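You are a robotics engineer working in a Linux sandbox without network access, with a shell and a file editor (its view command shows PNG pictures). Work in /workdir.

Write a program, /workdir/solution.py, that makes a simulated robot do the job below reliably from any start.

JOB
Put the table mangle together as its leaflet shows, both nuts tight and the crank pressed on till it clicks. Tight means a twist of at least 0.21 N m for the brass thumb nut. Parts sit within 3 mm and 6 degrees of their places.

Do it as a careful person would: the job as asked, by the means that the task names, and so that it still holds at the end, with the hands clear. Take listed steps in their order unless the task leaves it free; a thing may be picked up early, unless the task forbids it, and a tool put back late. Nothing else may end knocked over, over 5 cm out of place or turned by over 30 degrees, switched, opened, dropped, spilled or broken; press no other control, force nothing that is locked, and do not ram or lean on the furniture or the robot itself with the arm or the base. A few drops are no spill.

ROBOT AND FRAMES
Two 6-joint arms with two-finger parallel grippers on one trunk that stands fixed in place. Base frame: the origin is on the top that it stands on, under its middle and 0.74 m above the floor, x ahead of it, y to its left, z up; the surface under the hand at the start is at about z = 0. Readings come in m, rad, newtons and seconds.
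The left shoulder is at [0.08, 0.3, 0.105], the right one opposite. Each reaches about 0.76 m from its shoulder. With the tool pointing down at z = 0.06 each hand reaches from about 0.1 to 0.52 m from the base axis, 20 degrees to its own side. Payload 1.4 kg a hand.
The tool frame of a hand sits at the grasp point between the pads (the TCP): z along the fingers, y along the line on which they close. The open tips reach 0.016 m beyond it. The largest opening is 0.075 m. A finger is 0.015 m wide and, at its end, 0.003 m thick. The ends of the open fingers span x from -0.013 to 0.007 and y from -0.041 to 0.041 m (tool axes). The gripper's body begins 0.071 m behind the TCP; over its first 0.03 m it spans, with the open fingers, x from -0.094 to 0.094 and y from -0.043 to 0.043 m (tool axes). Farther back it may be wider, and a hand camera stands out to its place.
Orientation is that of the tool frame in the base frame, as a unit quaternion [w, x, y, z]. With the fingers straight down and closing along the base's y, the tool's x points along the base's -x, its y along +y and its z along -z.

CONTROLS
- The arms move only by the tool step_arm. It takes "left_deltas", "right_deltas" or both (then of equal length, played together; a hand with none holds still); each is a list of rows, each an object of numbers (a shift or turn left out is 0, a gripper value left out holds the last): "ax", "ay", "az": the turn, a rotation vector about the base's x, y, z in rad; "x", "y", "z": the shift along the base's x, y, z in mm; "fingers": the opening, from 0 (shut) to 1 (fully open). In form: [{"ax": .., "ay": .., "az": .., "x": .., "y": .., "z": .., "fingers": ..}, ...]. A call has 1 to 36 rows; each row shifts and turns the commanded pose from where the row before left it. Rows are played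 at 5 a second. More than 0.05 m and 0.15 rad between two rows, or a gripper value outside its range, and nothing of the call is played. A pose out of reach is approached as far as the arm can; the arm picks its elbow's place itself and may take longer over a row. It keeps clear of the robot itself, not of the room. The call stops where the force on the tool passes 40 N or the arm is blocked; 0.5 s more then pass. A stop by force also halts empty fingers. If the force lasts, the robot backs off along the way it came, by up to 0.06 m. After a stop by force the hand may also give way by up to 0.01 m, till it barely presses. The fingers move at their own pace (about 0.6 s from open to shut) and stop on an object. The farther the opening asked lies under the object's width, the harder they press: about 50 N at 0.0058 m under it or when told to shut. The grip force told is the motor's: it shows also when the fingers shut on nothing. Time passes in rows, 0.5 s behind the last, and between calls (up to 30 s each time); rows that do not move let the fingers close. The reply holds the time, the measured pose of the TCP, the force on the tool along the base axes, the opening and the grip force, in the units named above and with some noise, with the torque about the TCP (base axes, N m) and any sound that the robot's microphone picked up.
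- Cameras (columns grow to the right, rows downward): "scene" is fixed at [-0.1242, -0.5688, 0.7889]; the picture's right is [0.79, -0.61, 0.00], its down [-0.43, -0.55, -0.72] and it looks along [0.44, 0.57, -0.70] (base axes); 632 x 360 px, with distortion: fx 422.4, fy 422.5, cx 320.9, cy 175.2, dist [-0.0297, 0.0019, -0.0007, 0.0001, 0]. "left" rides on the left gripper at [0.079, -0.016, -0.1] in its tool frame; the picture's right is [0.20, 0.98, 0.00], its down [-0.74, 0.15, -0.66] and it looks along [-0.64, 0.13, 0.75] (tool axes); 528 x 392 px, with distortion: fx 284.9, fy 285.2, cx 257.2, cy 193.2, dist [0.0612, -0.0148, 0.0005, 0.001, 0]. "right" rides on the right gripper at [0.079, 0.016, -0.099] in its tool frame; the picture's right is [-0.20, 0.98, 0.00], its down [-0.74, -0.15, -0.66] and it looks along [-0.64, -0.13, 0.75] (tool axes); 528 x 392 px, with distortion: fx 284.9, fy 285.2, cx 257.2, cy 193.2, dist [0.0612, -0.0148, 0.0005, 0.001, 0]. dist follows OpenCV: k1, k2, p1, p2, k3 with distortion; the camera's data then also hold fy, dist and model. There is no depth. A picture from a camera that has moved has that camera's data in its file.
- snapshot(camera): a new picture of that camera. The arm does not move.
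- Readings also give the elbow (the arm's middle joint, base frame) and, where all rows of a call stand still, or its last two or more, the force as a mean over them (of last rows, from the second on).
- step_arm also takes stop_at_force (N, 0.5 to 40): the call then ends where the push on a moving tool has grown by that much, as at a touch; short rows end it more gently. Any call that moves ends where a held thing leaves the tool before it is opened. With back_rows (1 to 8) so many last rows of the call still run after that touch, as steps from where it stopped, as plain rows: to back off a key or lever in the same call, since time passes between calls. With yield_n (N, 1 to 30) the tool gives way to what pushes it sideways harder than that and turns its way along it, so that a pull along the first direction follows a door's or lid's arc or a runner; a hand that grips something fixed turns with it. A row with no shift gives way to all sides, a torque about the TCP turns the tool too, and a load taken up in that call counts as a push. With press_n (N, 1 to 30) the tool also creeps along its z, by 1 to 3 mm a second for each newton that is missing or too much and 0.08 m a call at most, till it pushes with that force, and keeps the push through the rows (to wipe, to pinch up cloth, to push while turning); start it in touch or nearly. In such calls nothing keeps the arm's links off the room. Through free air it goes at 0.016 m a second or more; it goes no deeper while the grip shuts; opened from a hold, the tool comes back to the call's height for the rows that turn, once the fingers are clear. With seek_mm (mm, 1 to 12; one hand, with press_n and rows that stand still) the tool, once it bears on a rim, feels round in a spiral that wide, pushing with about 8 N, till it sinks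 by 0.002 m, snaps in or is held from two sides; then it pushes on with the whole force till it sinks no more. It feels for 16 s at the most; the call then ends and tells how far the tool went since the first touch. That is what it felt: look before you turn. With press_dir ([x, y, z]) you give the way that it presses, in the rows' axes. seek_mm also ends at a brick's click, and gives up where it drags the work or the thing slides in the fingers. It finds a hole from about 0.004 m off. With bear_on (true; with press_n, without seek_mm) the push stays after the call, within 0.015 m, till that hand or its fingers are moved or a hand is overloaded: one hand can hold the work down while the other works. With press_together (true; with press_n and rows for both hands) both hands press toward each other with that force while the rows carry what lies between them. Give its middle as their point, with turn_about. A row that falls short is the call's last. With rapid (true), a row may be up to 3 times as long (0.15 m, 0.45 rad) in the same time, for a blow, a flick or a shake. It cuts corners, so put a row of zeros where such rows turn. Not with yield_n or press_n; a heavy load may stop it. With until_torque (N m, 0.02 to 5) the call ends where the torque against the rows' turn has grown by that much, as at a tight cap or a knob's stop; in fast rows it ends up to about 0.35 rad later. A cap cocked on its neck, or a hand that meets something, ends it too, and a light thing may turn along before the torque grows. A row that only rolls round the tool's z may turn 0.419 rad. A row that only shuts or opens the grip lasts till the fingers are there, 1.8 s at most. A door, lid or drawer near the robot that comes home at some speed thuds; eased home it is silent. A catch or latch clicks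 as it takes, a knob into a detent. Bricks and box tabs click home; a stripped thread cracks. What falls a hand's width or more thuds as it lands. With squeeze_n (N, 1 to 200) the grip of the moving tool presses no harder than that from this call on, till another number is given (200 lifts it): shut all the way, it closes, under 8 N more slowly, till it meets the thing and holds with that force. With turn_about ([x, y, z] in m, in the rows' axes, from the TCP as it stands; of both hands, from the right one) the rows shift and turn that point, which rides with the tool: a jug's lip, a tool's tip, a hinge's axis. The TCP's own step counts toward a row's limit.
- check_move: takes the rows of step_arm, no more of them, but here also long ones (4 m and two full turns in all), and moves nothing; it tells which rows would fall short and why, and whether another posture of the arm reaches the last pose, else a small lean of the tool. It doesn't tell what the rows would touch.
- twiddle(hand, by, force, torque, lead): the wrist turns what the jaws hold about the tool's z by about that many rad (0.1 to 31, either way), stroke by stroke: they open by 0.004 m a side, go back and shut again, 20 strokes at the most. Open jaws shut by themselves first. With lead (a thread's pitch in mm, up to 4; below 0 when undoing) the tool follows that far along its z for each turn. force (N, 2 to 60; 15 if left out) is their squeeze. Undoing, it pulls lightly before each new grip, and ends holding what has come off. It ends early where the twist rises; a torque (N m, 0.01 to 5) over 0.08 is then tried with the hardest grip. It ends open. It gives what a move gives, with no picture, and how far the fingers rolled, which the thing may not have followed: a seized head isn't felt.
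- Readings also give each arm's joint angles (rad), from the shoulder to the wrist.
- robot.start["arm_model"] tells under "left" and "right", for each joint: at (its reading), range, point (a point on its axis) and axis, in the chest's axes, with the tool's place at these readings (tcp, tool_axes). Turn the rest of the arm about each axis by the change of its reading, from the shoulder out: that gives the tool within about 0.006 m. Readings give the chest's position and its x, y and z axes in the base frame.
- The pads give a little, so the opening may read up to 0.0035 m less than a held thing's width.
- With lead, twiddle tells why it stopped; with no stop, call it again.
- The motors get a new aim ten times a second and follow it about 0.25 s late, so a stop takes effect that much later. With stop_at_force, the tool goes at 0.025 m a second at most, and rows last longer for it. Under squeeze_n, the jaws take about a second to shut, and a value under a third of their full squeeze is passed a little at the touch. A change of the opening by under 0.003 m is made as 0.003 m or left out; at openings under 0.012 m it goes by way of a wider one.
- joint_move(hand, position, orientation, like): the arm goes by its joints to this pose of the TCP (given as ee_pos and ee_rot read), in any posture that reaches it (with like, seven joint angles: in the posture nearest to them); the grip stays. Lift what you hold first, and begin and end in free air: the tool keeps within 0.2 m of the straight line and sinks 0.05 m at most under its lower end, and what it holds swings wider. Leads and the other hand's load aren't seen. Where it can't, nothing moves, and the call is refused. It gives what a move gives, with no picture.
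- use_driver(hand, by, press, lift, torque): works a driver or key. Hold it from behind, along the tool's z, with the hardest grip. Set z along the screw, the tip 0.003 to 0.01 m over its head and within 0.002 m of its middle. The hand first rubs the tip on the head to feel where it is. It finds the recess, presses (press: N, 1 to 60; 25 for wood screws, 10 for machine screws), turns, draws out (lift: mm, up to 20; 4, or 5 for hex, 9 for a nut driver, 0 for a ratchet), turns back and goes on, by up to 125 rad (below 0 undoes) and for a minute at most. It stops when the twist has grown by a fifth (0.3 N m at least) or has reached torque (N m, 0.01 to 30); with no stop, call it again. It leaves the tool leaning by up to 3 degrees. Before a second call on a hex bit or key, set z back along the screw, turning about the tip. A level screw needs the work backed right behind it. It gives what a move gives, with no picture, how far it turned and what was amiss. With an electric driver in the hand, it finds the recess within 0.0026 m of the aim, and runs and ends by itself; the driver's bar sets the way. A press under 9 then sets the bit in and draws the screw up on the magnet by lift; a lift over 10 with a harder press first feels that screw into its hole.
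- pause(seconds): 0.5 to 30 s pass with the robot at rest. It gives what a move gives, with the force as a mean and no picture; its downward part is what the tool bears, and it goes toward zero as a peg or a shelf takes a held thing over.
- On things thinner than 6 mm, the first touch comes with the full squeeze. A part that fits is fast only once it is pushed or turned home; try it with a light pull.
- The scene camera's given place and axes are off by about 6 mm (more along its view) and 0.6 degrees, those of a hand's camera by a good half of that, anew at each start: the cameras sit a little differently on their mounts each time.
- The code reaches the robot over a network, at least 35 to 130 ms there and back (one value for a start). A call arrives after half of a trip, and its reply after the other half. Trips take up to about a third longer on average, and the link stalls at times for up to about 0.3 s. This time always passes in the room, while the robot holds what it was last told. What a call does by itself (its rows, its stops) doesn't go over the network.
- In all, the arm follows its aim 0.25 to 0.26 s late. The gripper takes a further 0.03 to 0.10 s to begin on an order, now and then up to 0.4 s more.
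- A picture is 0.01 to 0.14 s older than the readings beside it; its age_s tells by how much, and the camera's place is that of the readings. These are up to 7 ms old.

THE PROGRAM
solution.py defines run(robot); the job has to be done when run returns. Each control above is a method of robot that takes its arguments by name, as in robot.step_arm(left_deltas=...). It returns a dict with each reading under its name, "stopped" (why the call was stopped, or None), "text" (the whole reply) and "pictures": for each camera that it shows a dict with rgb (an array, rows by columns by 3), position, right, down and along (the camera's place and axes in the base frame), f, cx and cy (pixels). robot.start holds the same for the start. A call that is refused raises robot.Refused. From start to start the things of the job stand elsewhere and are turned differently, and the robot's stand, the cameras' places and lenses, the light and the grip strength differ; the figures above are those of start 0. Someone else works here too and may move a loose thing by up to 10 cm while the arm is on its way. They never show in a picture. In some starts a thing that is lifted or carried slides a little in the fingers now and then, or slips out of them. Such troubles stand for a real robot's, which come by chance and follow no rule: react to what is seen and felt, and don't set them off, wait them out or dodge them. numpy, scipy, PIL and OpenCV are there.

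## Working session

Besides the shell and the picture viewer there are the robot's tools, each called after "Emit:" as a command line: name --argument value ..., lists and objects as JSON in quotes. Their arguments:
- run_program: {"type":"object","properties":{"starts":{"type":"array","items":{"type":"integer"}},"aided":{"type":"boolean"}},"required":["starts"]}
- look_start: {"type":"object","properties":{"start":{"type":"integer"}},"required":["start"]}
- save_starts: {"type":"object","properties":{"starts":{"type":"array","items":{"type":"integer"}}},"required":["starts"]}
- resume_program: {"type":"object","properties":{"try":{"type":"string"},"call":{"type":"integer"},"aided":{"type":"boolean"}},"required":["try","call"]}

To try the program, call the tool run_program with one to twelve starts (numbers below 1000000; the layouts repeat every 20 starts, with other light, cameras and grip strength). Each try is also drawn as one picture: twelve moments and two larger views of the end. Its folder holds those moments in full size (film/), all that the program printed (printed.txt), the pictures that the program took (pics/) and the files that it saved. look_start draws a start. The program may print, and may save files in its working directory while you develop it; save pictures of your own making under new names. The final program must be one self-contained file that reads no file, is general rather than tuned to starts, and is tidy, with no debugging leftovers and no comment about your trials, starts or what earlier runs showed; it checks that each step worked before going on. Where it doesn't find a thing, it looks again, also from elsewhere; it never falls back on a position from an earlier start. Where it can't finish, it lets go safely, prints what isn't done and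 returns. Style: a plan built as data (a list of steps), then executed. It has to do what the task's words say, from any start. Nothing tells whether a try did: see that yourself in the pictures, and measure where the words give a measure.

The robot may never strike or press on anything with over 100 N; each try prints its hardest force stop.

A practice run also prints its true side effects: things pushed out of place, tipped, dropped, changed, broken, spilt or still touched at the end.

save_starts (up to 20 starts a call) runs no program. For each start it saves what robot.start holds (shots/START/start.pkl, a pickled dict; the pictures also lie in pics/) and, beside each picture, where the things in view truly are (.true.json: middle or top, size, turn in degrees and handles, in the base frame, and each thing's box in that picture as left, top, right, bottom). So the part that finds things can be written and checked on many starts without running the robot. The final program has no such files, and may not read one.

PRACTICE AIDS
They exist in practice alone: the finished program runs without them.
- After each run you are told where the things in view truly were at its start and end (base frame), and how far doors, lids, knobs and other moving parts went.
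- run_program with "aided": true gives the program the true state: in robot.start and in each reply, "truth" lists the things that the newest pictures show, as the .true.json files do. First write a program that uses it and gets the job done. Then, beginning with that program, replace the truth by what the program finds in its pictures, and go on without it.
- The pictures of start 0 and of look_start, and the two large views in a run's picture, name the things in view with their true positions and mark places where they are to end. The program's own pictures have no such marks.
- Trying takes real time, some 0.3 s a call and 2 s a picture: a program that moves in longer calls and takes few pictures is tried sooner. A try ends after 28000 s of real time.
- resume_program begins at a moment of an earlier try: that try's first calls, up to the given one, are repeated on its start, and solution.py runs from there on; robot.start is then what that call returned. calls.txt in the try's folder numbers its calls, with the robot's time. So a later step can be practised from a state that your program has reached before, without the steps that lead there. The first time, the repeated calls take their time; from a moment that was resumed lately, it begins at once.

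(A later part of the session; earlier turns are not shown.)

```bash
cd /workdir && cat src/75_finding.py | head -330
```

```text
# ----------------------------------------------------------------------------
# Finding parts
# ----------------------------------------------------------------------------

UNKNOWN = 0.3
LEVELS = (PILLAR_TOP + 10, SHELF_TOP + 8, BASE_TOP, REST_TOP)
LOOKALIKES = {BEARINGS: NUTS, NUTS: BEARINGS, WOOD_ROLLERS: BOARDS, BOARDS: WOOD_ROLLERS}
CONVINCING, LESS_CLEAR = 0.9, {FRAMES: 0.7, RUBBER_ROLLERS: 0.72, CRANKS: 0.75}
Sighting = namedtuple("Sighting", "worth kind pose")
Picture = namedtuple("Picture", "shot camera others")

# Turned in steps about a pivot's y, these parts look much the same but for the edges within a telltale space.
MixUp = namedtuple("MixUp", "pivot step telltale")
MIX_UPS = {BEARINGS: MixUp(shift(z=12), 90, box((-7, 7), (-9, 9), (16, 23), "")),
           BLOCKS: MixUp(shift(z=13.25), 90, box((-7, 7), (-9, 9), (-1, 39), "")),
           NUTS: MixUp(shift(z=11), 180, Rod(-Z, 17 * Z, 8, ""))}


def best_first(choices):
    return sorted(choices, key=lambda choice: -choice.worth)


def leaflet_zone(frame):
    """The space behind and to the left of the frame where the leaflet leans on its stand."""
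    outline = ((85, 0), (175, 300), (400, 0), (400, 300))
    return Hull([(frame[0, 3] + x, frame[1, 3] + y, z) for x, z in outline for y in (200, 750)], "")


def within_reach(points):
    spans = [np.linalg.norm(points[..., :2] - arm_base(hand)[:2, 3], axis=-1) for hand in SIDE]
    nearest = np.minimum(*spans)
    return (nearest > 55) & (nearest < 620) & (points[..., 0] > -45) & (points[..., 0] < 620)


@lru_cache(maxsize=None)
def probes(kind, rest):
    """Points on a lying part that show its colour, and points in the air just round it."""
    solid, pose, generator = kind.solid, kind.rests[rest], np.random.default_rng(0)
    coloured = [piece.distance(solid.surface) for piece in solid.pieces
                if piece.colour not in ("steel", "hole", "handle")]
    inside = generator.choice(solid.surface[np.min(coloured, 0) < 0.1], 90)
    gap = np.clip(0.12 * kind.size, 5, 14)
    cloud = generator.uniform(solid.corners.min(0) - 2 * gap, solid.corners.max(0) + 2 * gap, (20000, 3))
    halo = cloud[(np.abs(solid.distance(cloud) - gap) < 0.3 * gap) & (apply(pose, cloud)[:, 2] > 0)]
    return apply(pose, inside), apply(pose, generator.choice(halo, 130))


def match_colour(picture, evidence, kind, rest, seeds):
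    """The pose near some seeds in which a lying part best fills a patch of colour; also how full and how clearly."""
    generator, (inside, halo) = np.random.default_rng(0), probes(kind, rest)
    x, y, z = np.vstack([inside, halo]).T
    scatter = np.array([0.12 * kind.size, 0.12 * kind.size, 0, 0.3])
    places = np.c_[generator.choice(seeds, 600), generator.uniform(-math.pi, math.pi, 600)]
    places += scatter * generator.normal(size=places.shape)
    for _ in range(6):
        cos, sin = np.cos(places[:, 3:]), np.sin(places[:, 3:])
        points = places[:, None, :3] + np.stack([cos * x - sin * y, sin * x + cos * y, 0 * cos + z], -1)
        values = sample(evidence, picture.shot.project(apply(inverse(picture.camera), points)))
        full = values[:, :len(inside)].mean(1)
        contrast = full - values[:, len(inside):].mean(1)
        order = np.argsort(-contrast - 0.3 * full)[:12]
        best, scatter = places[order], 0.6 * scatter
        places = np.vstack([best, np.repeat(best, 15, 0) + scatter * generator.normal(size=(180, 4))])
    return shift(*best[0, :3]) @ turn(Z, best[0, 3]) @ kind.rests[rest], full[order[0]], contrast[order[0]]


def match_edges(picture, kind, rest, point):
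    """The two unlike poses round a point in which a lying part's edges best go with the picture's grain."""
    shot, back, matches = picture.shot, inverse(picture.camera), []
    steps = np.arange(-20, 20, 1.2 * np.linalg.norm(apply(back, point)) / shot.focal[0])
    moves = np.stack(np.meshgrid(steps, steps, [0]), -1).reshape(-1, 3)
    for angle in kind.headings(kind.rests[rest], 10):
        pose = shift(*point) @ turn(Z, angle) @ kind.rests[rest]
        edges = visible_edges(shot, kind.solid, back @ pose, most=60)
        if len(edges.points) > FEW_EDGES:
            x, y = edges.normals.T
            moved = apply(back @ pose, edges.points) + (moves @ back[:3, :3].T)[:, None]
            grain = sample(shot.grain, shot.project(moved))
            scores = (grain * np.c_[x * x - y * y, 2 * x * y]).sum(2).mean(1)
            matches.append((scores.max(), shift(*moves[scores.argmax()]) @ pose))
    poses = [pose for score, pose in sorted(matches, key=lambda match: -match[0]) if score > 0.17]
    return poses[:1] + [pose for pose in poses if apart(pose, kind.nearest(poses[0], pose))[1] > 25 * DEG][:1]


def slant(kind):
    """The covariance, round a level pose, of a part that may lean on something."""
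    return Part(kind).wobble(np.r_[3, 3, 3, 1.2 / np.sqrt(kind.solid.spans)])


def credit(picture, kind, pose, fit):
    """The share of a part's edges that a fit has found, lessened where little of the part shows."""
    seen = apply(inverse(picture.camera) @ pose, kind.load)
    shown = (picture.shot.shows(seen) & unblocked(picture.others, seen)).mean()
    share = fit.weakest + 0.05 if kind.size < 50 else fit.support
    return share * min(1.0, fit.count / (25 + kind.size / 3), shown / (0.8 if kind.size < 250 else 0.6))


def try_level(picture, kind, pose):
    """Fit a lying part to the edges near a guess; returns the share of its edges found and the better pose."""
    (shot, camera, others), middle = picture, shift(*apply(pose, kind.middle))
    tilt, rise = (2.5, 7) if kind is FRAMES else (0.7, min(2.5, kind.size / 60))
    sigma = sigmas((2 + kind.size / 40, 2 + kind.size / 40, rise), (tilt, tilt, 2 + 200 / kind.size))

    def moved(values):
        return middle @ motion(values) @ inverse(middle) @ pose

    fit = fit_edges(shot, lambda v: [(kind.solid, inverse(camera) @ moved(v))], np.diag(sigma ** 2), others)
    ray = middle[:3, 3] + fit.values[:3] - camera[:3, 3]
    better = moved(np.r_[fit.values[:3] - ray * fit.values[2] / min(ray[2], -60), 0, 0, fit.values[5]])
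    return credit(picture, kind, better, fit), better


def try_leaning(picture, kind, pose):
    """The same for a part that may lean on something."""
    fit = best_fit(picture.shot, kind.solid, inverse(picture.camera) @ pose, slant(kind), picture.others, 0.65)
    better = pose @ motion(fit.values)
    return credit(picture, kind, better, fit), better


def try_both_ways(attempt, picture, kind, pose):
    """The same for a part that may also lie the other way round; in doubt it faces as it is to be fitted."""
    support, better = attempt(picture, kind, pose)
    pivot = shift(*(kind.solid.pieces[0].corners.mean(0) if kind in ROLLERS else kind.middle))
    twin = better @ pivot @ turn(pose[2, :3], math.pi) @ inverse(pivot)
    if apart(kind.nearest(twin, better), better)[1] < 0.3:
        return support, better
    bias = 1.0 if kind is WOOD_ROLLERS else 0.02
    both = [attempt(picture, kind, each) for each in (better, twin)]
    return max(both, key=lambda tried: tried[0] + bias * tried[1][1, 1])


def try_all_round(pictures, kind, pose):
    """The same for several pictures, which correct the pose one after the other."""
    noise = Part(kind).wobble(sigmas(1.2, 0.6))
    doubt, credits = 0.2 * slant(kind) + 3 * noise, []
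    for picture in pictures * 2:
        seen = inverse(picture.camera) @ pose
        fit = fit_edges(picture.shot, lambda v: [(kind.solid, seen @ motion(v))], doubt + noise, picture.others)
        pose, doubt = pose @ motion(fit.values), np.linalg.inv(np.linalg.inv(doubt + noise) + 0.1 * fit.information)
        credits.append(credit(picture, kind, pose, fit))
    return np.mean(credits[len(pictures):]), pose


def try_telltale(picture, kind, pose, leeway):
    """The same with some leeway; added is the share found of the edges that tell which way up the part is."""
    shot, camera, others = picture
    fit = best_fit(shot, kind.solid, inverse(camera) @ pose, Part(kind).wobble(leeway), others, 0.7)
    better = pose @ motion(fit.values)
    edges = visible_edges(shot, kind.solid, inverse(camera) @ better, others)
    if len(edges.points) < FEW_EDGES:
        return 0.0, pose
    places, worth = pick_peaks(*edge_profiles(shot, edges, 5), np.zeros(len(edges.points)), 0.9)
    hits = (worth * (np.abs(places) < 1.1))[MIX_UPS[kind].telltale.distance(edges.points) < 0]
    return credit(picture, kind, better, fit) + hits.sum() / (len(hits) + 3), better


def rate_ways_up(picture, kind, poses):
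    """How well a picture goes with each of a fallen part's poses; its small neighbours may have been pushed aside."""
    picture = picture._replace(others=[(solid, pose) for solid, pose in picture.others if solid.extents.max() > 50])
    rough = [try_telltale(picture, kind, pose, sigmas(6, 3)) for pose in poses]
    best = np.argmax([worth for worth, _ in rough])
    move = rough[best][1] @ inverse(poses[best])
    return [try_telltale(picture, kind, move @ pose, sigmas(1.5, 2))[0] for pose in poses]


def from_above(ways):
    return np.minimum(ways[:, 2], 0.8)


class Finder(Station):
    """Looks the table over for parts whose places are not known."""

    def __init__(self, robot, kinds):
        super().__init__(robot, kinds)
        self.ground = Ground(Shot(robot.start["pictures"]["scene"], 1.0))
        self.rest = Body("roller rest", REST, np.eye(4))
        self.finds, self.mirages, self.unseen = {}, [], np.ones(Ground.cells.shape[:2])
        self.leads = {part.kind: 0 * self.unseen for part in (self.frame, *self.parts)}

    def lead(self, kind, point, scatter, weight):
        """Note a reason to look for a kind of part round a point."""
        self.leads[kind] = np.maximum(self.leads.get(kind, 0), weight * nearness(point, scatter))

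    def miss(self, part):
        """A part is not where it was thought to be, though probably not far from there."""
        self.things = [thing for thing in self.things if thing is not part]
        self.unseen = np.maximum(self.unseen, nearness(part.middle, 90).clip(0.1))
        self.lead(part.kind, part.middle, 70, 6)
        part.in_the_open, part.upset = False, True

    def evidence(self, shot, colour, known):
        """How much each pixel speaks for a new thing of a colour, given the colours of the known things in view."""
        masked = (known != "") & ~np.isin(known, list({"green", "wood"} - {colour}))
        masked = cv2.resize(masked.astype(np.uint8), shot.size, interpolation=cv2.INTER_NEAREST)
        masked = cv2.dilate(masked, np.ones((7, 7)))
        return np.where((masked > 0) | (shot.margin < 3), np.float32(UNKNOWN), shot.mask(colour))

    def floor_under(self, kind, eye, ray):
        """The height of what a part that shows along a ray would lie on."""
        for level in LEVELS if kind.size < 100 else ():
            point = eye + ray * (level + kind.size / 3 - eye[2]) / ray[2]
            below = np.array([*point[:2], level - 0.3])
            if level < eye[2] and any(thing.distance(below) < 0 for thing in self.things):
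                return level
        if kind in ROLLERS and self.rest not in self.things:
            return CRADLE_Z - 22
        return 0.0 if kind is FRAMES else 2.0

    def patches(self, picture, evidence, kind, near):
        """For each patch of colour that suits a kind of part in size: where its pixels would lie on the table."""
        solid = cv2.morphologyEx((evidence > 0.5).astype(np.uint8), cv2.MORPH_OPEN, np.ones((3, 3)))
        count, labels = cv2.connectedComponents(cv2.dilate(solid, np.ones((3, 3))))
        (shot, camera, _), extents = picture, np.sort(kind.solid.extents)
        eye, height = camera[:3, 3], 22 if kind is BLOCKS else min(extents[0] / 2, 22)
        for label in range(1, count):
            pixels = np.argwhere((labels == label) & (solid > 0))[:, ::-1]
            rays = shot.rays(pixels[::len(pixels) // 200 + 1]) @ camera[:3, :3].T
            rays = rays[rays[:, 2] < -0.3]
            if not len(rays):
                continue
            floor = self.floor_under(kind, eye, rays.mean(0))
            seeds = eye + rays * (floor + height - eye[2]) / rays[:, 2:]
            seeds[:, 2] = floor
            seeds = seeds[near(seeds) & (self.zones[0].distance(seeds + 20 * Z) > -10)]
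            distance = np.linalg.norm(seeds.mean(0) - eye) if len(seeds) else np.inf
            share = len(pixels) * (distance / shot.focal[0]) ** 2 / (extents[1] * extents[2])
            if distance < 800 and kind.colour in ("metal", "red") and 0.2 < share < 3:
                self.lead(kind, seeds.mean(0), 35, 12)
            if distance < (520 if kind.size < 100 else 800) and 0.08 < share < 8:
                yield seeds

    def guesses(self, picture, evidence, kind, seeds, upset):
        """Poses in which a kind of part would explain a patch, each with a bonus; only an upset part lies anyhow."""
        rests = range(len(kind.rests) if upset else 2 if kind is CRANKS else 1)
        if kind is BLOCKS:
            for rest in rests:
                yield from [(pose, 0.24 if rest else 0.36) for pose in match_edges(picture, kind, rest, seeds.mean(0))]
            return
        matches = [match_colour(picture, evidence, kind, rest, seeds) for rest in rests]
        for rest, (pose, full, contrast) in enumerate(matches):
            self.matched(kind, rest, pose, full, contrast)
            if full > 0.5 and contrast > max(0.15, 0.7 * max(match[2] for match in matches)):
                point = (pose @ inverse(kind.rests[rest]))[:3, 3]
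                for guess in [pose, *(match_edges(picture, kind, rest, point) if kind is BEARINGS else ())]:
                    yield guess, 0.5 * contrast + 0.06 * (rest == 0)

    def guesses_on_rest(self, picture, kind, near):
        """Poses in which a wooden part may lie on the roller rest, against which its colour does not show."""
        for x, y in product((-20, 20), (-40, 0, 40)) if self.rest in self.things else ():
            point = apply(self.rest.placed(), (x, y, CRADLE_Z - 22 if kind in ROLLERS else REST_TOP))
            yield from [(pose, 0.2) for pose in match_edges(picture, kind, 0, point)] if near(point) else ()

    def cradles(self):
        """The poses that a roller can have on the rest."""
        return [self.rest.placed() @ shift(side * CRADLE_X, 0, CRADLE_Z) for side in BOTH if self.rest in self.things]

    def clashes(self, kind, pose):
        """Would a part in this pose lie within the table or a known thing?"""
        points = apply(pose, kind.load)
        depths = [thing.distance(points) for thing in self.things if thing is not self.rest]
        return any((depth < 0).mean() > 0.2 for depth in (points[:, 2] + 3, *depths))

    def refuted(self, kind, pose):
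        """Has a closer look failed to show such a part here?"""
        middle = apply(pose, kind.middle)
        return any(other is kind and np.linalg.norm(middle - point) < 15 for other, point in self.mirages)

    def picture(self, arm, shot, without=None):
        return Picture(shot, arm.camera.placed(), self.in_sight(arm, without))

    def candidates(self, picture, kind, near, expected=(), upset=False):
        """The poses that a picture allows for a kind of part, rated."""
        shot, _, others = picture
        grid = np.stack(np.meshgrid(np.arange(2, shot.size[0], 4), np.arange(2, shot.size[1], 4)), -1)
        known = cast_all(others, shot.rays(grid.reshape(-1, 2)))[1].reshape(grid.shape[:2])
        evidence = self.evidence(shot, kind.colour, known)
        guesses = [guess for seeds in self.patches(picture, evidence, kind, near)
                   for guess in self.guesses(picture, evidence, kind, seeds, upset)]
        guesses += [(pose, 0.42) for pose in self.cradles() if kind in ROLLERS and near(pose[:3, 3])]
        guesses += self.guesses_on_rest(picture, kind, near) if upset and kind.colour == "wood" else ()
        for pose, bonus in guesses + [(pose, 0.43 if kind.size < 100 else 0.49) for pose in expected]:
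            for attempt in (try_level, try_leaning) if not self.clashes(kind, pose) else ():
                support, better = try_both_ways(attempt, picture, kind, pose)
                self.tried(kind, better, support, bonus)
                if support > FRAME_FIT:
                    yield Sighting(support + bonus + 0.08 * upset - 0.15 * self.refuted(kind, better), kind, better)
                if not upset or bonus < 0.15 or (kind is BLOCKS and support < 0.3):
                    break

    def sightings(self, picture, parts, near=within_reach, expected=()):
        """The poses in which a picture shows some parts, best first; a part that looks alike may win instead."""
        kinds, found = [part.kind for part in parts], []
        for kind in dict.fromkeys([*kinds, *(LOOKALIKES.get(kind, kind) for kind in kinds)]):
            upset = any(part.upset for part in parts if part.kind is kind)
            for sighting in self.candidates(picture, kind, near, expected if kind in kinds else (), upset):
                if sighting.worth > LESS_CLEAR.get(kind, CONVINCING):
                    found.append(sighting)
                elif sighting.worth > 0.72 and not self.refuted(kind, sighting.pose):
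                    self.lead(kind, apply(sighting.pose, kind.middle), 35, 12)
        chosen = []
        for sighting in best_first(found):
            points = apply(sighting.pose, sighting.kind.load)
            gaps = [other.kind.solid.distance(apply(inverse(other.pose), points)) for other in chosen]
            if all(gap.min() > -1.5 and (gap < 0.7).mean() < 0.3 for gap in gaps):
                chosen.append(sighting)
        return [sighting for sighting in chosen if sighting.kind in kinds]

    def agreed_poses(self, pictures, part, near):
        """The pose of an upset part that several pictures agree on best, if there is one."""
        kind, tried = part.kind, []
        for picture in pictures:
            found = best_first(self.candidates(picture, kind, near, [part.placed()], True))
            tried += [try_all_round(pictures, kind, sighting.pose) for sighting in found[:5]]
        for support, pose in tried: self.tried(kind, pose, support, -1)
        tried.sort(key=lambda each: -each[0])
        return [pose for support, pose in tried if support > FRAME_FIT and not self.clashes(kind, pose)][:1]

    def find_rest(self, arm, shot):
        """Make out the rest under the rubber roller, with the wooden one beside it."""
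        for roller in [thing.placed() for thing in self.things if thing.solid is RUBBER_ROLLER]:
            guesses = [shift(*roller[:2, 3]) @ turn(Z, heading(roller) + angle) @ shift(-CRADLE_X)
                       for angle in (0, math.pi)]
            support, pose = max((try_level(self.picture(arm, shot), LADEN_RESTS, guess) for guess in guesses),
                                key=lambda tried: tried[0])
            self.tried(LADEN_RESTS, pose, support, 0)
            if support > REST_FIT:
                self.rest.local = pose
                self.things.append(self.rest)
```

```bash
cd /workdir && cat src/75_finding.py | tail -n +331; cat src/35_table.py; tail -n 75 src/30_vision.py
```

```text
    def adopt(self, arm, shot, part, pose):
        """Take a sighting for a part, if measuring it bears that out."""
        sigma = sigmas((15, 15, 0.05), (0.02, 0.02, 4)) if part is self.frame else sigmas((3, 3, 2.2), (0.4, 0.4, 3))
        self.suppose(part, None, pose, sigma)
        self.belief.widen(part, 0.02 * part.upset * slant(part.kind))
        if self.measure(arm, shot, part):
            self.things.append(part)
            self.finds[part] = part.middle
            self.belief.widen(part, 0.04 * part.straying())

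    def chances(self, parts):
        """Where some missing parts may yet be: on what is not bare table, by leads and near parts of their size."""
        if self.frame in parts:
            return self.unseen * nearness(400 * X, 170)
        weights = np.where(self.ground.bare, 0.12, 1.0) * nearness(self.frame.middle, 380)
        for thing in self.things:
            weights[thing.distance(Ground.cells) < 25] *= 0.2
        for small in {part.kind.size < 100 for part in parts}:
            company = [nearness(point, 120) for part, point in self.finds.items() if (part.kind.size < 100) == small]
            weights += 1.5 * np.max([0 * weights, *company], 0) * np.where(self.ground.bare, 0.3, 1.0)
        return self.unseen * (weights + sum(self.leads[kind] for kind in {part.kind for part in parts}))

    def scan(self, weights, reach):
        """Take a camera to where it sees the most of the weighted cells, and note them as seen; returns its arm."""
        cells = Ground.cells.reshape(-1, 3) + 10 * Z
        points = DICE.choice(cells, 300, p=weights.ravel() / weights.sum())
        spans = cdist(points, points)
        heavy = (spans < 0.25 * reach).sum(1).argmax()
        arm = self.nearer_arm(points[heavy] + DICE.normal(0, 130, 3))
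        targets = [points[heavy], *DICE.choice(points[spans[heavy] < 0.4 * reach], 4)]
        joints = np.vstack([viewpoints(arm, target, (0.6 * reach, 0.8 * reach)) for target in targets])

        def quality(rays):
            distance = np.linalg.norm(rays, axis=-1)
            return np.clip((rays[..., 2] / distance - 0.4) / 0.3, 0, 1) / (1 + (distance / reach) ** 6)

        def worth(_, eyes, shown):
            return 12 * (shown * quality(eyes[:, None] - points)).mean(1)

        self.park(self.other(arm))
        self.take_view(arm, DICE.permutation(joints)[:1500], points, worth, self.things)
        camera = arm.camera.placed()
        seen = apply(inverse(camera), cells)
        shown = unhidden(arm.name, seen) & unblocked(self.in_sight(arm), seen)
        spared = np.where(np.linalg.norm(cells - points[heavy], axis=1) < 0.25 * reach, 0.8, 1.0)
        self.unseen *= (spared * (1 - 0.8 * shown * quality(camera[:3, 3] - cells))).reshape(weights.shape)
        return arm

    def nearer_arm(self, point):
        return self.arms["left" if point[1] > 0 else "right"]

    def search(self, parts, views, reach=420.0):
        """Look from one place after another till the parts are found; tells whether all of them were."""
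        for _ in range(views):
            weights = self.chances([part for part in parts if part not in self.things])
            arm = self.scan(weights * within_reach(Ground.cells) * (self.zones[0].distance(Ground.cells) > 0), reach)
            shot = self.snapshot(arm)
            if self.frame in self.things:
                self.measure(arm, shot, self.frame)
            for first in (True, False):
                missing = [part for part in parts if part not in self.things and (part.kind is RUBBER_ROLLERS) == first]
                for sighting in self.sightings(self.picture(arm, shot), missing) if missing else ():
                    takers = [part for part in missing if part.kind is sighting.kind and part not in self.things]
                    if takers:
                        self.adopt(arm, shot, takers[0], sighting.pose)
                if first and self.rest not in self.things:
                    self.find_rest(arm, shot)
            if all(part in self.things for part in parts):
                return True
        return False

    def fold_arms(self):
        """Raise the hands up and back from wherever they are; find how the cameras sit and where the laundry lies."""
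        for arm in self.arms.values():
            if arm.placed()[2, 3] < STUD_TOP + 60:
                lifts = arm.joints + np.array([(0, -0.2, -0.1, 0, 0, 0), (0, -0.45, -0.1, -0.1, 0, 0)])
                self.play(arm, joint_path(arm, arm.joints, [*lifts, PARKED[arm.name]]))
            self.calibrate_camera(arm)
        replies = (self.robot.start, self.robot.snapshot(camera="scene"))
        self.soft_zones = [laundry_zone([Shot(reply["pictures"]["scene"], 1.0) for reply in replies])]

    def find_frame(self):
        """Look for the frame from high above the near part of the table."""
        self.zones = [box((500, 900), (-900, 900), (0, 400), ""), box((220, 900), (-900, 900), (60, STUD_TOP + 20), "")]
        if not self.search([self.frame], 14, reach=600):
            raise Trouble("the frame is not to be seen")
        if math.cos(heading(self.frame.local)) < 0:
            self.suppose(self.frame, None, self.frame.local @ turn(Z, math.pi), sigmas((10, 10, 0.05), (0.02, 0.02, 2)))
        self.zones, self.finds, self.unseen = [leaflet_zone(self.frame.local)], {}, np.ones_like(self.unseen)

    def survey(self):
        self.search(self.parts, 16)

    def close_look(self, part, taken, aspect=from_above):
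        """A picture of a part from close by, in a posture unlike those taken before; also the arm that took it."""
        nearer = self.nearer_arm(part.middle)
        for arm in (nearer, self.other(nearer)):
            self.park(self.other(arm))
            if self.view(arm, part, taken[arm.name], aspect=aspect):
                break
        taken[arm.name].append(arm.joints)
        shot = self.snapshot(arm)
        self.measure(arm, shot, self.frame)
        return self.picture(arm, shot, part), arm

    def find_top(self, part):
        """Make sure from the side which way up a part lies, since it cannot be taken out of its seat again."""
        kind, pose, taken = part.kind, part.placed(), {hand: [] for hand in SIDE}
        pivot, step, _ = MIX_UPS[kind]
        poses = [pose @ pivot @ turn(Y, angle * DEG) @ inverse(pivot) for angle in range(0, 360, step)]

        def from_the_side(ways):
            if kind is NUTS:
                return -2 * np.abs(ways[:, 2] - 0.4)
            return 2 * np.minimum(np.abs(ways @ pose[:3, 1]), 0.8) + np.minimum(ways[:, 2], 0.4)

        pictures, scores = [], np.zeros(len(poses))
        for count in range(1, 5):
            pictures.append(self.close_look(part, taken, from_the_side)[0])
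            scores += rate_ways_up(pictures[-1], kind, poses)
            self.scored(pictures[-1], part, scores)
            second, best = np.argsort(scores)[-2:]
            if count > 1 and scores[best] > max((0.85 - 0.03 * self.attempt) * count, scores[second] + 0.4):
                if best:
                    self.suppose(part, None, try_all_round(pictures, kind, poses[best])[1], sigmas(2.5, 3))
                return
        raise Trouble(f"it is not to be made out which way up the {part.name} lies")

    def check_others(self, part):
        """Forget the loose parts that have left their places, for a missing part may lie just there."""
        for other in self.parts:
            loose = other is not part and other in self.things and other.parent is None
            if loose and (other.kind.size < 100 or other.distance(part.middle) < 100):
                picture, arm = self.close_look(other, {hand: [] for hand in SIDE})
                if not self.measure(arm, picture.shot, other):
                    self.miss(other)

    def locate(self, part):
        """Make sure from close by where and how a loose part lies, and search for it if it is gone."""
        taken = {hand: [] for hand in SIDE}

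        def near(points):
            return np.linalg.norm(points - middle, axis=-1) < (30 + part.kind.size / 2 if part.upset else 150)

        for _ in range(5):
            sought = part not in self.things
            if sought and not self.search([part], 14 if part.upset else 8):
                part.upset = True
                break
            middle = part.middle
            pictures, arms = zip(*[self.close_look(part, taken) for _ in range(3 if part.upset else 1)])
            self.things.remove(part)
            if part.upset:
                poses = self.agreed_poses(pictures, part, near)
            else:
                poses = [sighting.pose for sighting in self.sightings(pictures[0], [part], near, [part.placed()])]
            if poses:
                self.adopt(arms[-1], pictures[-1].shot, part, poses[0])
            if part not in self.things:
                self.mirages.append((part.kind, middle))
                self.finds.pop(part, None)
                if not sought:
                    self.miss(part)
            elif np.linalg.norm(part.middle - middle) < 20:
                return
            else:
                part.in_the_open = False
        del self.mirages[:-4]
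        self.check_others(part)
        raise Trouble(f"the {part.name} is not to be found")


# ----------------------------------------------------------------------------
# The table top as a map
# ----------------------------------------------------------------------------

CELL = 10.0
HEAP = Hull([turn(Z, angle)[:3, :3] @ (radius, 0, z) for radius, z in ((90, 0), (70, 55), (35, 115))
             for angle in np.arange(0, 360, 30) * DEG], "")


class Ground:
    """Which cells of the table show its bare top in a picture of the whole scene."""

    xs, ys = np.arange(-50, 621, CELL), np.arange(-640, 801, CELL)
    cells = np.stack(np.meshgrid(xs, ys, [0.0], indexing="ij"), -1)[:, :, 0]

    def __init__(self, shot):
        seen = apply(inverse(shot.read), self.cells)
        shown = shot.shows(seen)
        colours = np.log(sample(cv2.GaussianBlur(shot.rgb, (0, 0), 0.8), shot.project(seen)) + 8)
        level = colours.mean(-1)
        features = np.dstack([(colours - level[..., None]) / 0.06, level / 0.4])
        some = features[shown][::7]
        usual = some[(cdist(some, some) < 0.7).sum(1).argmax()]
        self.bare = shown & (np.linalg.norm(features - usual, axis=2) < 1.3)
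        self.room = CELL * cv2.distanceTransform(np.pad(self.bare, 1).astype(np.uint8), cv2.DIST_L2, 5)[1:-1, 1:-1]

    def flat_at(self, points):
        rows, columns = (np.clip(np.round((points[..., k] - line[0]) / CELL).astype(int), 0, len(line) - 1)
                         for k, line in enumerate((self.xs, self.ys)))
        return self.room[rows, columns] > 20

    def spots(self):
        """Points well inside the bare parts, some way apart."""
        order = np.argsort(-np.minimum(self.room, 60), axis=None, kind="stable")[:(self.room > 38).sum()]
        spots = [np.full(3, np.inf)]
        for point in self.cells.reshape(-1, 3)[order]:
            if 110 < point[0] < 540 and cdist([point], spots).min() > 55:
                spots.append(point)
        return np.array(spots)[1:]


def laundry_zone(shots):
    """The space that the heap of yellow laundry takes up, from pictures of the whole scene."""
    cells, skirt = Ground.cells.reshape(-1, 3), np.random.default_rng(0).uniform((-80, -80, 5), (80, 80, 45), (150, 3))
    scores = np.zeros(len(cells))
    for shot in shots:
        seen = apply(inverse(shot.read), cells[:, None] + skirt[HEAP.distance(skirt) < 0])
        scores += np.where(shot.shows(seen, 1), sample(shot.mask("yellow"), shot.project(seen)), 0.1).mean(1)
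    near = np.linalg.norm(cells - cells[scores.argmax()], axis=1) < 120
    return HEAP.moved(shift(*cells[near & (scores >= 0.85 * scores.max())].mean(0)))


def nearness(point, scatter):
    """Weights for the cells that fall off with the distance from a point."""
    return np.exp(-0.5 * ((Ground.cells[..., :2] - point[:2]) ** 2).sum(-1) / scatter ** 2)
def fit_edges(shot, placing, covariance, others=(), start=None, rounds=4, most=700):
    """Find the values for which placing(values), a list of (solid, pose in the camera), suits the picture.

    The values are expected round zero with the given covariance. The result tells how much the picture
    alone says about them, and which share of the edges in view were found where they belong: of all,
    and of those in the direction that fared worst.
    """
    size = len(covariance)
    prior = np.linalg.inv(covariance)
    values = np.zeros(size) if start is None else np.array(start, float)
    root = np.linalg.cholesky(covariance)
    generator = np.random.default_rng(1)
    for index in range(rounds):
        placed = placing(values)
        nudged = [placing(values + 1e-3 * root[:, k]) for k in range(size)]
        found, slopes = [], []
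        for k, (solid, pose) in enumerate(placed):
            edges = visible_edges(shot, solid, pose, [*placed[:k], *placed[k + 1:], *others], most // len(placed))
            found.append(edges)
            slopes.append(np.stack([((shot.project(apply(near[k][1], edges.points)) - edges.pixels)
                                     * edges.normals).sum(1) / 1e-3 for near in nudged], 1))
        edges = Edges(*(np.concatenate(part) for part in zip(*found)))
        if len(edges.points) < 8:
            return Fit(values, np.zeros((size, size)), 0.0, 0.0, len(edges.points))
        slope = np.vstack(slopes) @ np.linalg.inv(root)
        scale = (1.0, 0.3)[index] if index < min(2, rounds - 2) else 0.0
        reach = int(np.clip(2.8 * scale * np.percentile(np.linalg.norm(slope @ root, axis=1), 80), 5, 60))
        places, peaks = edge_profiles(shot, edges, reach)
        change = np.zeros(size)
        if scale:
            change = search_peaks(peaks, reach, slope, scale * root, values, prior, generator)
        for width in (2.5, 1.6, 1.1, 0.9) if index < rounds - 1 else (1.1, 0.9, 0.9):
            target, worth = pick_peaks(places, peaks, slope @ change, width)
            weight = worth / (1 + ((target - slope @ change) / (0.55 * width)) ** 2) ** 2
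            information = slope.T @ (slope * weight[:, None]) / 0.7 ** 2
            change = np.linalg.solve(information + prior, slope.T @ (weight * target) / 0.7 ** 2 - prior @ values)
        values = values + change
    hits = worth * (np.abs(target - slope @ change) < 1.1)
    facing = (edges.normals @ circle(np.zeros(3), Z, 1, 0.4)[0][:, :2].T) ** 2
    return Fit(values, information, hits.mean(), (hits @ facing / (facing.sum(0) + 0.1)).min(), len(hits))


def best_fit(shot, solid, pose, covariance, others, enough):
    """Fit a solid's pose from several beginnings, till enough of its edges are found."""
    most, fits = 700 + 500 * (solid is FRAME), []
    for start in (None, *np.random.default_rng(0).multivariate_normal(np.zeros(6), covariance, 5)):
        fits.append(fit_edges(shot, lambda v: [(solid, pose @ motion(v))], covariance, others, start, most=most))
        if fits[-1].support > enough or fits[0].count < FEW_EDGES:
            break
    plenty = 0.7 * fits[0].count + 1
    return max(fits, key=lambda fit: fit.support * (fit.count >= FEW_EDGES) * min(1, fit.count / plenty))


def search_peaks(peaks, reach, slope, root, values, prior, generator):
    """Random search for the change of the values that lays most edges on steps."""
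    rows = generator.permutation(len(peaks))[:260]
    peaks, slope = peaks[rows].astype(np.float32), slope[rows]
    changes = generator.normal(size=(1500, len(values))) @ root.T
    changes[0] = 0
    blur = max(1.2, reach / 9)
    for _ in range(7):
        half = int(2.5 * blur / PROFILE_STEP)
        bell = np.exp(-0.5 * (np.arange(-half, half + 1) * PROFILE_STEP / blur) ** 2).astype(np.float32)
        field = np.exp(cv2.dilate(np.log(peaks + 1e-3), np.ones((1, 3), np.uint8)))
        field = np.minimum(cv2.filter2D(field, -1, bell[None] / 3, borderType=cv2.BORDER_CONSTANT), 1.0)
        field[:, [0, -1]] = field.mean() / 2
        columns = np.clip((changes @ slope.T + reach) / PROFILE_STEP + 0.5, 0, field.shape[1] - 1).astype(int)
        total = values + changes
        score = field[np.arange(len(rows)), columns].mean(1) - 0.004 * ((total @ prior) * total).sum(1)
        best = changes[np.argsort(-score)[:25]]
        root = root * 0.62
        changes = np.repeat(best, 30, 0) + generator.normal(size=(750, len(values))) @ root.T * 0.6
        changes[:25] = best
        blur = max(0.9, blur * 0.7)
    return best[0]
```

```bash
cd /workdir && cat src/80_handling.py | head -400
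```

```text
# ----------------------------------------------------------------------------
# Handling parts
# ----------------------------------------------------------------------------

SLIDING = sigmas((1.5, 0.1, 1.5), (0.2, 2.5, 0.2))
RETREAT = shift(z=-45)
NUDGE = 45.0
SNAG = Rod((0, -30, 13), (0, 30, 13), 2, "")
# A feed board with one end on the roller rest's lugs leaves room for a hand that comes in low.
RAMP, RAMP_Y = shift(z=22.7) @ turn(X, -9.6 * DEG), 40.3
Errand = namedtuple("Errand", "part seat hand index")
PECKS = [(0, 0), (0, 0), (1, 0), (-1, 0), (0, 1), (0, -1), (1, 1), (-1, -1), (1, -1), (-1, 1)]


def seated_doubt(seat):
    return sigmas(0.7 + 2.8 * np.abs(seat.out), (2, 2 + 6 * abs(seat.out[1]), 2))


def sits(part, seat):
    """Is a part as near to its seat as the eye can tell? It cannot be too deep, and a crank may swing."""
    home = part.kind.nearest(seat.pose, part.local)
    off = apply(part.local, part.kind.middle) - apply(home, part.kind.middle)
    if part.kind is CRANKS:
        return (part.local - home)[:3, 3] @ seat.out < 9 and part.local[1, 1] > math.cos(12 * DEG)
    worst = max(off @ seat.out, np.linalg.norm(np.cross(off, seat.out)))
    return worst < 3.2 and apart(part.local, home)[1] < 6.5 * DEG


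class Fitter(Finder):
    """Picks parts up, passes them on and puts them into their seats."""

    def __init__(self, robot, kinds):
        super().__init__(robot, kinds)
        self.errand, self.uneven, self.snags = None, [], []

    def pick(self, part, hold):
        arm, grasp, kind = hold.arm, hold.grasp, part.kind
        self.park(self.other(arm))
        self.travel(arm, hold.joints[-1], hold.gap)

        def tool(height):
            return raised(arm, kind.nearest(part.placed(), hold.pose) @ grasp.tool, height)

        arm.escape = arm.placed()
        for height in (22, 3, 0):
            seen = self.look(arm, part)
            distance, angle = apart(tool(0), hold.pose @ grasp.tool)
            if (not seen and height > 0) or distance > 10 or angle > 15 * DEG:
                raise Trouble(f"the {part.name} is not where it was")
            self.straight(arm, tool(height))
        if self.settle(arm, tool(0), 0.7) > 3:
            self.mark_snag(arm, part)
            raise Trouble(f"the fingers do not get round the {part.name}")
        part.in_the_open = False
        part.local = kind.nearest(part.placed(), hold.pose)
        self.grip(arm, part, grasp)
        self.shift_weight(arm, kind.weight)
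        self.straight(arm, raised(arm, arm.placed(), LIFT), 5)
        arm.escape = None
        self.check_load(arm)

    def mark_snag(self, arm, part):
        """The fingertips have met something unknown beside a part, such as a tray's rim."""
        if part.upset and part.kind.size < 100:
            self.snags.append(SNAG.moved(arm.placed()))

    def grip(self, arm, part, grasp):
        """Shut the fingers on a part, which turns and moves into the middle between the pads."""
        self.set_fingers(arm, 0, squeeze_n=part.kind.squeeze)
        if not -4.5 < arm.gap - grasp.width < 1 + part.kind.size / 150:
            if 0 < arm.gap - grasp.width < 6:
                self.mark_snag(arm, part)
            self.set_fingers(arm, max(arm.gap + 6, grasp.width + OPENING))
            raise Trouble(f"the fingers did not close on the {part.name} as they should")
        off = as_motion(relative(arm, part) @ grasp.tool) * (1, 0, 1, 0, 1, 0)
        self.suppose(part, arm, motion(off) @ inverse(grasp.tool), sigmas((1.5, 0.25, 1.5), (0.6, 3, 0.6)))
        arm.load, arm.grasp, part.upset = part, grasp, False

    def shift_weight(self, arm, weight):
        """Take a load's weight on or off, without moving the tool."""
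        point, change = apply(arm.load.local, arm.load.kind.middle), weight - arm.weight
        arm.bear(weight, point)
        if abs(change) > 1:
            leads = np.outer(np.linspace(-0.75, 0, 4), arm.lead(arm.joints, change * Z, point))
            self.play(arm, [arm.joints] * 4, free=False, leads=leads)

    def check_load(self, arm):
        if arm.gap < arm.grasp.width - 5:
            raise Dropped(f"the {arm.load.name} has slipped out")
        self.belief.widen(arm.load, arm.load.wobble(SLIDING))
        self.look(arm, arm.load)

    def release(self, arm, parent, pose, sigma, opening=7):
        self.shift_weight(arm, 0)
        part, arm.load = arm.load, None
        self.set_fingers(arm, arm.gap + opening)
        self.suppose(part, parent, pose, sigma)

    def seating(self, hold, seat, distance):
        """The tool's pose that has the held part at a distance from its seat, leaning no more than it must."""
        arm, frame = hold.arm, self.frame.placed()
        chosen, most, onward = seat.attitudes[hold.attitude]
        grip = inverse(frame @ chosen) @ hold.pose
        grip = arm.load.kind.nearest(np.eye(4), grip) @ inverse(arm.load.local)
        ahead = frame @ shift(*distance * seat.out)
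        for pose, cost, _ in seat.attitudes:
            if cost < most and not len(onward):
                joints = arm.solve(ahead @ pose @ grip)
                if arm.room(joints) > 0.025 and self.space(arm).clearance(joints, arm.gap) > 1.5:
                    return ahead @ pose @ grip
        return ahead @ chosen @ grip

    def work_in(self, arm, tool, out):
        """Push the tool toward a pose, circling once if it sticks; tells how far it is still short of it."""
        u, v = across(out)
        self.straight(arm, tool, 2, free=False)
        self.note('work', arm, tool)
        if (arm.placed() - tool)[:3, 3] @ out > 3:
            angles = np.linspace(0, 4 * math.pi, 17)[1:]
            steps = [3.5 * math.sin(angle / 4) * (math.cos(angle) * u + math.sin(angle) * v) for angle in angles]
            self.play(arm, arm.solve(np.array([shift(*step) @ tool for step in steps])), free=False)
            self.note('work', arm, tool)
        return (arm.placed() - tool)[:3, 3] @ out

    def enter(self, hold, seat):
        """Bring the held part into its seat; returns the arms that have it in sight."""
        arm, part, axes = hold.arm, hold.arm.load, self.frame.placed()[:3, :3]
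        out = axes @ seat.out
        self.make_room(arm)
        self.travel(arm, arm.solve(self.seating(hold, seat, seat.hover)))
        arm.escape = arm.placed()
        self.check_load(arm)
        high = min(seat.entry + 12, seat.hover)
        self.straight(arm, self.seating(hold, seat, high))
        self.look(arm, part)
        tools = [self.seating(hold, seat, distance) for distance in spread(seat.release, seat.hover, 35)]
        onward = [shift(*axes @ step) @ tools[0] for step in seat.attitudes[hold.attitude].onward]
        coming = arm.solve(np.array([*tools, *onward, *(tool @ RETREAT for tool in onward[-1:])]))
        coming = coming[np.isfinite(coming).all(1)]
        watchers = [arm, self.other(arm)] if self.view(self.other(arm), part, coming=coming) else [arm]
        bumps = 0
        for aside in PECKS:
            if arm.room(arm.solve(self.seating(hold, seat, seat.entry))) < 0.01:
                raise Trouble(f"the {part.name} has turned too far in the fingers")
            for distance in (high, seat.entry + 5):
                self.straight(arm, self.seating(hold, seat, distance))
                for watcher in watchers:
                    self.look(watcher, part)
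            offset = shift(*seat.play * np.dot(aside, across(out)))
            above = offset @ self.seating(hold, seat, seat.entry + 3)
            self.straight(arm, above)
            self.settle(arm, above, 0.7, 3, out)
            self.note('above', arm, above)
            if (arm.placed() - above)[:3, 3] @ out > 6:
                bumps += 1
                if bumps > 1:
                    break
                self.belief.widen(part, part.straying())
                continue
            for distance in spread(seat.entry - 6, min(seat.release, seat.entry - 6), 12):
                short = self.work_in(arm, offset @ self.seating(hold, seat, distance), out)
                if short > 3:
                    break
            if distance + short < seat.enough + 1:
                return watchers
            self.belief.widen(part, part.wobble(SLIDING))
        raise Trouble(f"the {part.name} does not go in")

    def let_down(self, arm, seat):
        """Lower a crank that is on its shaft by the handle, which turns between the pads, till it hangs."""
        frame, start = self.frame.placed(), arm.placed()
        angle = as_motion(inverse(seat.pose) @ relative(self.frame, arm.load))[4]
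        arc = np.array([apply(frame @ seat.pose @ turn(Y, step), HANDLE) for step in spread(angle, 0, 4 * DEG)])
        tools = np.array([shift(*step) @ start for step in arc - arc[0] + 2 * frame[:3, 1]])
        self.set_fingers(arm, 0, squeeze_n=6)
        self.play(arm, arm.solve(tools), free=False)
        self.note('down', arm, tools[-1])

    def insert(self, hold, seat):
        """Put the held part into its seat and let go; tells whether it was then seen."""
        arm, part = hold.arm, hold.arm.load
        self.clicks = 0
        watchers = self.enter(hold, seat)
        for watcher in watchers:
            self.look(watcher, part)
        self.save_rel('in', part)
        if len(seat.attitudes[hold.attitude].onward):
            self.let_down(arm, seat)
            away = arm.placed() @ RETREAT
        else:
            away = self.seating(hold, seat, max(seat.hover, seat.release + 30))
            away = away if arm.room(arm.solve(away)) > 0.02 else self.seating(hold, seat, seat.hover)
        self.release(arm, self.frame, part.kind.nearest(seat.pose, relative(self.frame, part)), seated_doubt(seat))
        part.seat = seat
        self.straight(arm, away)
        arm.escape = None
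        return any([self.look(watcher, part) for watcher in watchers])

    def confirm(self, part, seen):
        """Make sure by eye that a part sits in its seat; one that does not counts as loose again."""
        seat, taken, amiss = part.seat, {hand: [] for hand in SIDE}, []
        nearer = self.nearer_arm(apply(self.frame.placed(), seat.pose[:3, 3]) - 0.5 * self.frame.local[:3, 3])
        for arm in (None, nearer, self.other(nearer), nearer, self.other(nearer)):
            if arm is not None:
                self.suppose(part, self.frame, part.kind.nearest(seat.pose, part.local), seated_doubt(seat))
                self.park(self.other(arm))
                seen = self.inspect(arm, part, taken[arm.name])
                taken[arm.name].append(arm.joints)
            self.save_rel('seat %s' % seen, part)
            if seen and sits(part, seat):
                self.suppose(part, self.frame, part.kind.nearest(seat.pose, part.local), sigmas(0.7, 1))
                return
            if seen:
                amiss.append(part.placed())
            if len(amiss) == 3:
                break
        part.seat, part.upset = None, True
        self.suppose(part, None, amiss[-1] if amiss else part.placed(), sigmas(2, 3))
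        if not amiss:
            self.miss(part)
        raise Trouble(f"the {part.name} does not sit in its place")

    def put_down(self, arm, hold):
        part, leaning = arm.load, hold.pose @ hold.grasp.tool @ arm.load.local
        pose = shift(z=bottom(part.kind, hold.pose) - bottom(part.kind, leaning)) @ leaning

        def tool(height):
            return raised(arm, pose @ inverse(part.local), height)

        self.make_room(arm)
        self.travel(arm, arm.solve(tool(LIFT)))
        arm.escape = arm.placed()
        self.check_load(arm)
        self.straight(arm, tool(10))
        self.settle(arm, tool(8), 0.8, 3)
        self.straight(arm, tool(-2), 2, free=False)
        short = (arm.placed() - tool(0))[2, 3]
        if short > 5.5 + self.attempt:
            self.uneven.append(apply(hold.pose, part.kind.middle)[:2])
            raise Trouble(f"there is something under the {part.name}")
        self.release(arm, None, hold.pose, sigmas((1.5, 1.5, 0.4), (0.2, 0.2, 2)), 12)
        self.straight(arm, raised(arm, arm.placed(), LIFT))
        arm.escape, part.in_the_open, part.upset = None, True, short > 5.5 or apart(pose, hold.pose)[1] > 4 * DEG
        self.look(arm, part)

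    def holder(self, part):
        """The number of the arm that holds a part and that of the grasp most like the present one, or None."""
        for hand, arm in enumerate(self.arms.values()):
            if arm.load is part:
                gaps = np.array([apart(tool, inverse(part.local)) for tool in part.kind.tools])
                return hand, int((gaps @ (1, 40)).argmin())
        return None

    def picks(self, part):
        """For each arm, its holds on a lying part. If need be the fingers open less, and wedge two rollers apart."""
        wary = 0 if part.in_the_open else 2.5
        grasps = dict(enumerate(grasp._replace(cost=grasp.cost + wary * grasp.swivels) for grasp in part.kind.grasps))
        rollers = [other for other in self.parts if other.kind in ROLLERS and not other.seat and other in self.things]
        for opening, yielding in [(OPENING, [part]), (NARROW, [part])] + [(NARROW, rollers)] * (part in rollers):
            spaces = [self.space(arm, yielding, parked=True) for arm in self.arms.values()]
            for space in spaces:
                space.zones += [ROLLER_CORE.moved(other.placed()) for other in yielding if other is not part]
                space.zones += self.snags if part.upset else []
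            found = [lifting_holds(space, part.kind, grasps, part.placed(), 0, opening) for space in spaces]
            if any(found) or not part.upset:
                break
        return found

    def plan_moves(self, part, seat):
        """The first pair of holds on a part's cheapest way to its seat, and whether that pair gets it there."""
        kind, count, held = part.kind, len(part.kind.grasps), self.holder(part)
        spaces = [self.space(arm, (part,), parked=True) for arm in self.arms.values()]
        grasps = [dict(enumerate(kind.grasps)) for _ in spaces]
        picks = [{}, {}] if held else self.picks(part)
        if held:
            picks[held[0]][held[1]] = Hold(0.0, part.parent)
            grasps[held[0]][held[1]] = part.parent.grasp._replace(tool=inverse(part.local))
        places = [seating_holds(space, kind, each, self.frame.placed(), seat) for space, each in zip(spaces, grasps)]
        first, last = (np.concatenate([hold_costs(kind, found) for found in ends]) + part.setbacks.ravel()
                       for ends in (picks, places))
        leans = np.kron(np.eye(2), kind.leans - UNFIT) + UNFIT
        cost, chain, stops = cheapest_chain(first, [], last, leans)
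        if cost > (UNFIT - 1 if kind in ROLLERS else 1.5):
            poses, between = self.resting_places(part, spaces[0])
            checked = {}
            while True:
                cost, chain, stops = cheapest_chain(first, between, last, leans)
                open_ends = {(stops[k // 2], link // count) for k, link in enumerate(chain[1:])} - set(checked)
                if not open_ends:
                    break
                for stop, hand in open_ends:
                    row = between[stop, hand * count:(hand + 1) * count]
                    likely = {index: grasps[hand][index] for index in np.flatnonzero(row < UNFIT)}
                    checked[stop, hand] = lifting_holds(spaces[hand], kind, likely, poses[stop])
                    row[:] = np.maximum(row, hold_costs(kind, checked[stop, hand]))
        if cost >= UNFIT:
            self.errand = Errand(part, seat, *held) if held else None
            raise Hemmed(f"no way to bring the {part.name} to its place")
        hand, index = divmod(chain[0], count)
        self.planned(cost, chain, stops, count, stops and poses, picks[hand][index], places[chain[-1] // count][chain[-1] % count])
        self.errand = Errand(part, seat, hand, index)
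        place = checked[stops[0], hand][chain[1] % count] if stops else places[hand][index]
        return picks[hand][index], place, not stops

    def resting_places(self, part, space):
        """Poses in which a part can be put down to be taken anew, and the rough cost of each grasp there."""
        kind, poses, costs = part.kind, [], []
        for rest, spots in self.roller_places(kind) if kind in ROLLERS else self.flat_places(part, space):
            spots = spots[cdist(spots[:, :2, 3], [(np.inf, np.inf), *self.uneven]).min(1) > 30]
            poses += list(spots @ rest)
            detours = np.linalg.norm(spots[:, :3, 3] - part.middle, axis=1, keepdims=True) / 3000
            costs.append(detours + np.hstack([rough_costs(arm, kind, rest, spots) for arm in self.arms.values()]))
        return poses, np.vstack(costs)

    def roller_places(self, kind):
        free = [pose @ shift(z=-22) for pose in self.cradles() if not self.clashes(kind, pose)]
        yield kind.rests[0], np.reshape(free, (-1, 4, 4))

    def flat_places(self, part, space):
        """For each way that a part can lie: level poses on the table, the roller rest or the frame with room for it."""
        kind, frame, rest = part.kind, self.frame.placed(), self.rest.placed()
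        points = [point for point in self.ground.spots() if np.linalg.norm(point - frame[:3, 3]) < 520]
        points += [apply(frame, BASE_TOP * Z)]
        points += [apply(rest, (0, y, REST_TOP)) for y in (-60, 0, 60) if self.rest in self.things]
        upright = part.parent is None and kind.rests[0][2, :3] @ part.placed()[2, :3] > 0.9
        for lie in kind.rests[:1 if upright else 3]:
            spots = np.array([shift(*point) @ turn(Z, angle) for point in points for angle in kind.headings(lie, 22.5)])
            load = apply(spots @ lie, kind.load)
            free = space.tree.query(load + 22 * Z, distance_upper_bound=30)[0].min(1) > 18
            if kind.size > 50:
                free &= (self.ground.flat_at(load) | (spots[:, 2, 3:] > 1)).all(1)
            yield lie, spots[free]
        if kind is BOARDS and self.rest in self.things:
            spots = np.array([rest @ turn(Z, end) @ shift(side * CRADLE_X, -RAMP_Y)
                              for end in (0, math.pi) for side in BOTH])
            yield from [(RAMP @ turn(Z, angle), spots) for angle in (0, math.pi)]

    def open_ways(self, part):
        """The level ways along which a lying part can be pushed, those that lead to the most room first."""
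        kind, pose, ways = part.kind, part.placed(), []
        spaces = [self.space(arm, (part,), parked=True) for arm in self.arms.values()]
        some = dict(enumerate(kind.grasps[::5 if kind.order > 2 else 2]))
        for angle in np.arange(0, 360, 20) * DEG:
            way = turn(Z, angle)[:3, 0]
            swept = np.vstack([apply(pose, kind.load) + 5 * Z + distance * way for distance in spread(12, NUDGE, 10)])
            if all(thing.distance(swept).min() > 0 for thing in self.things if thing is not part):
                end = shift(*NUDGE * way) @ pose
                choice = sum(len(lifting_holds(space, kind, some, end)) for space in spaces)
                room = spaces[0].tree.query(apply(end, kind.middle) + 30 * Z, distance_upper_bound=80)[0]
                ways.append((math.log(1 + choice) + min(room, 80) / 40 + DICE.uniform(0, 0.5), way))
        return [way for _, way in sorted(ways, key=lambda each: -each[0])]

    def plan_nudge(self, part):
        """An arm, the pose of its tool behind a part and the shift that pushes the part into the open."""
        points, floor = apply(part.placed(), part.kind.load), bottom(part.kind, part.placed())
        for way, arm in product(self.open_ways(part), self.arms.values()):
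            offsets = (points - part.middle) * (1, 1, 0)
            behind = 13 - (offsets @ way)[np.linalg.norm(np.cross(offsets, way), axis=1) < 12].min(initial=0)
            tools, push = pokes(np.r_[(part.middle - behind * way)[:2], floor + 6], -Z), (NUDGE + 8) * way
            middles, ends = shift(*push / 2) @ tools, shift(*push) @ tools
            joints = arm.solve(np.array([raised(arm, tools, LIFT), tools, middles, ends, raised(arm, ends, LIFT)]))
            costs = strain(joints[1], arm.room(joints).min(0), tools) + 0.5 * (tools[:, :3, 0] @ way) ** 2
            rows = np.flatnonzero(costs < UNFIT)
            for without, stages in (((), joints[:2]), ((part,), joints[2:])):
                space = self.space(arm, without, parked=True)
                for stage in stages:
                    rows = rows[space.clearance(stage[rows], 0, floor=floor) > 1.5] if len(rows) else rows
            if len(rows):
                return arm, tools[rows[costs[rows].argmin()]], push
        raise Trouble(f"the {part.name} can neither be taken nor pushed")

    def nudge(self, part):
        """Push a part that no hand can take to where there is more room round it."""
        arm, tool, push = self.plan_nudge(part)
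        self.park(self.other(arm))
        self.travel(arm, arm.solve(raised(arm, tool, LIFT)), 0)
        arm.escape, expected = arm.placed(), part.middle
        self.look(arm, part)
        tool = shift(*part.middle - expected) @ tool
        self.straight(arm, tool, 5)
        self.settle(arm, tool, 1, 2)
        self.suppose(part, None, shift(*NUDGE * unit(push)) @ part.placed(), sigmas(8, 10))
        self.straight(arm, shift(*push) @ tool, 4, free=False)
        self.straight(arm, raised(arm, shift(*0.9 * push) @ tool, LIFT), free=False)
        arm.escape = None

    def bring(self, part, seat):
        """Get a part into a hand that can put it into its seat; returns the hold there."""
        for move in range(14):
            if self.holder(part) is None and (move == 0 or part.upset):
                self.locate(part)
                if part.upset and part.kind in MIX_UPS:
                    self.find_top(part)
            try:
                pick, place, final = self.plan_moves(part, seat)
            except Hemmed:
                if part.upset and part.parent is None:
                    self.nudge(part)
```

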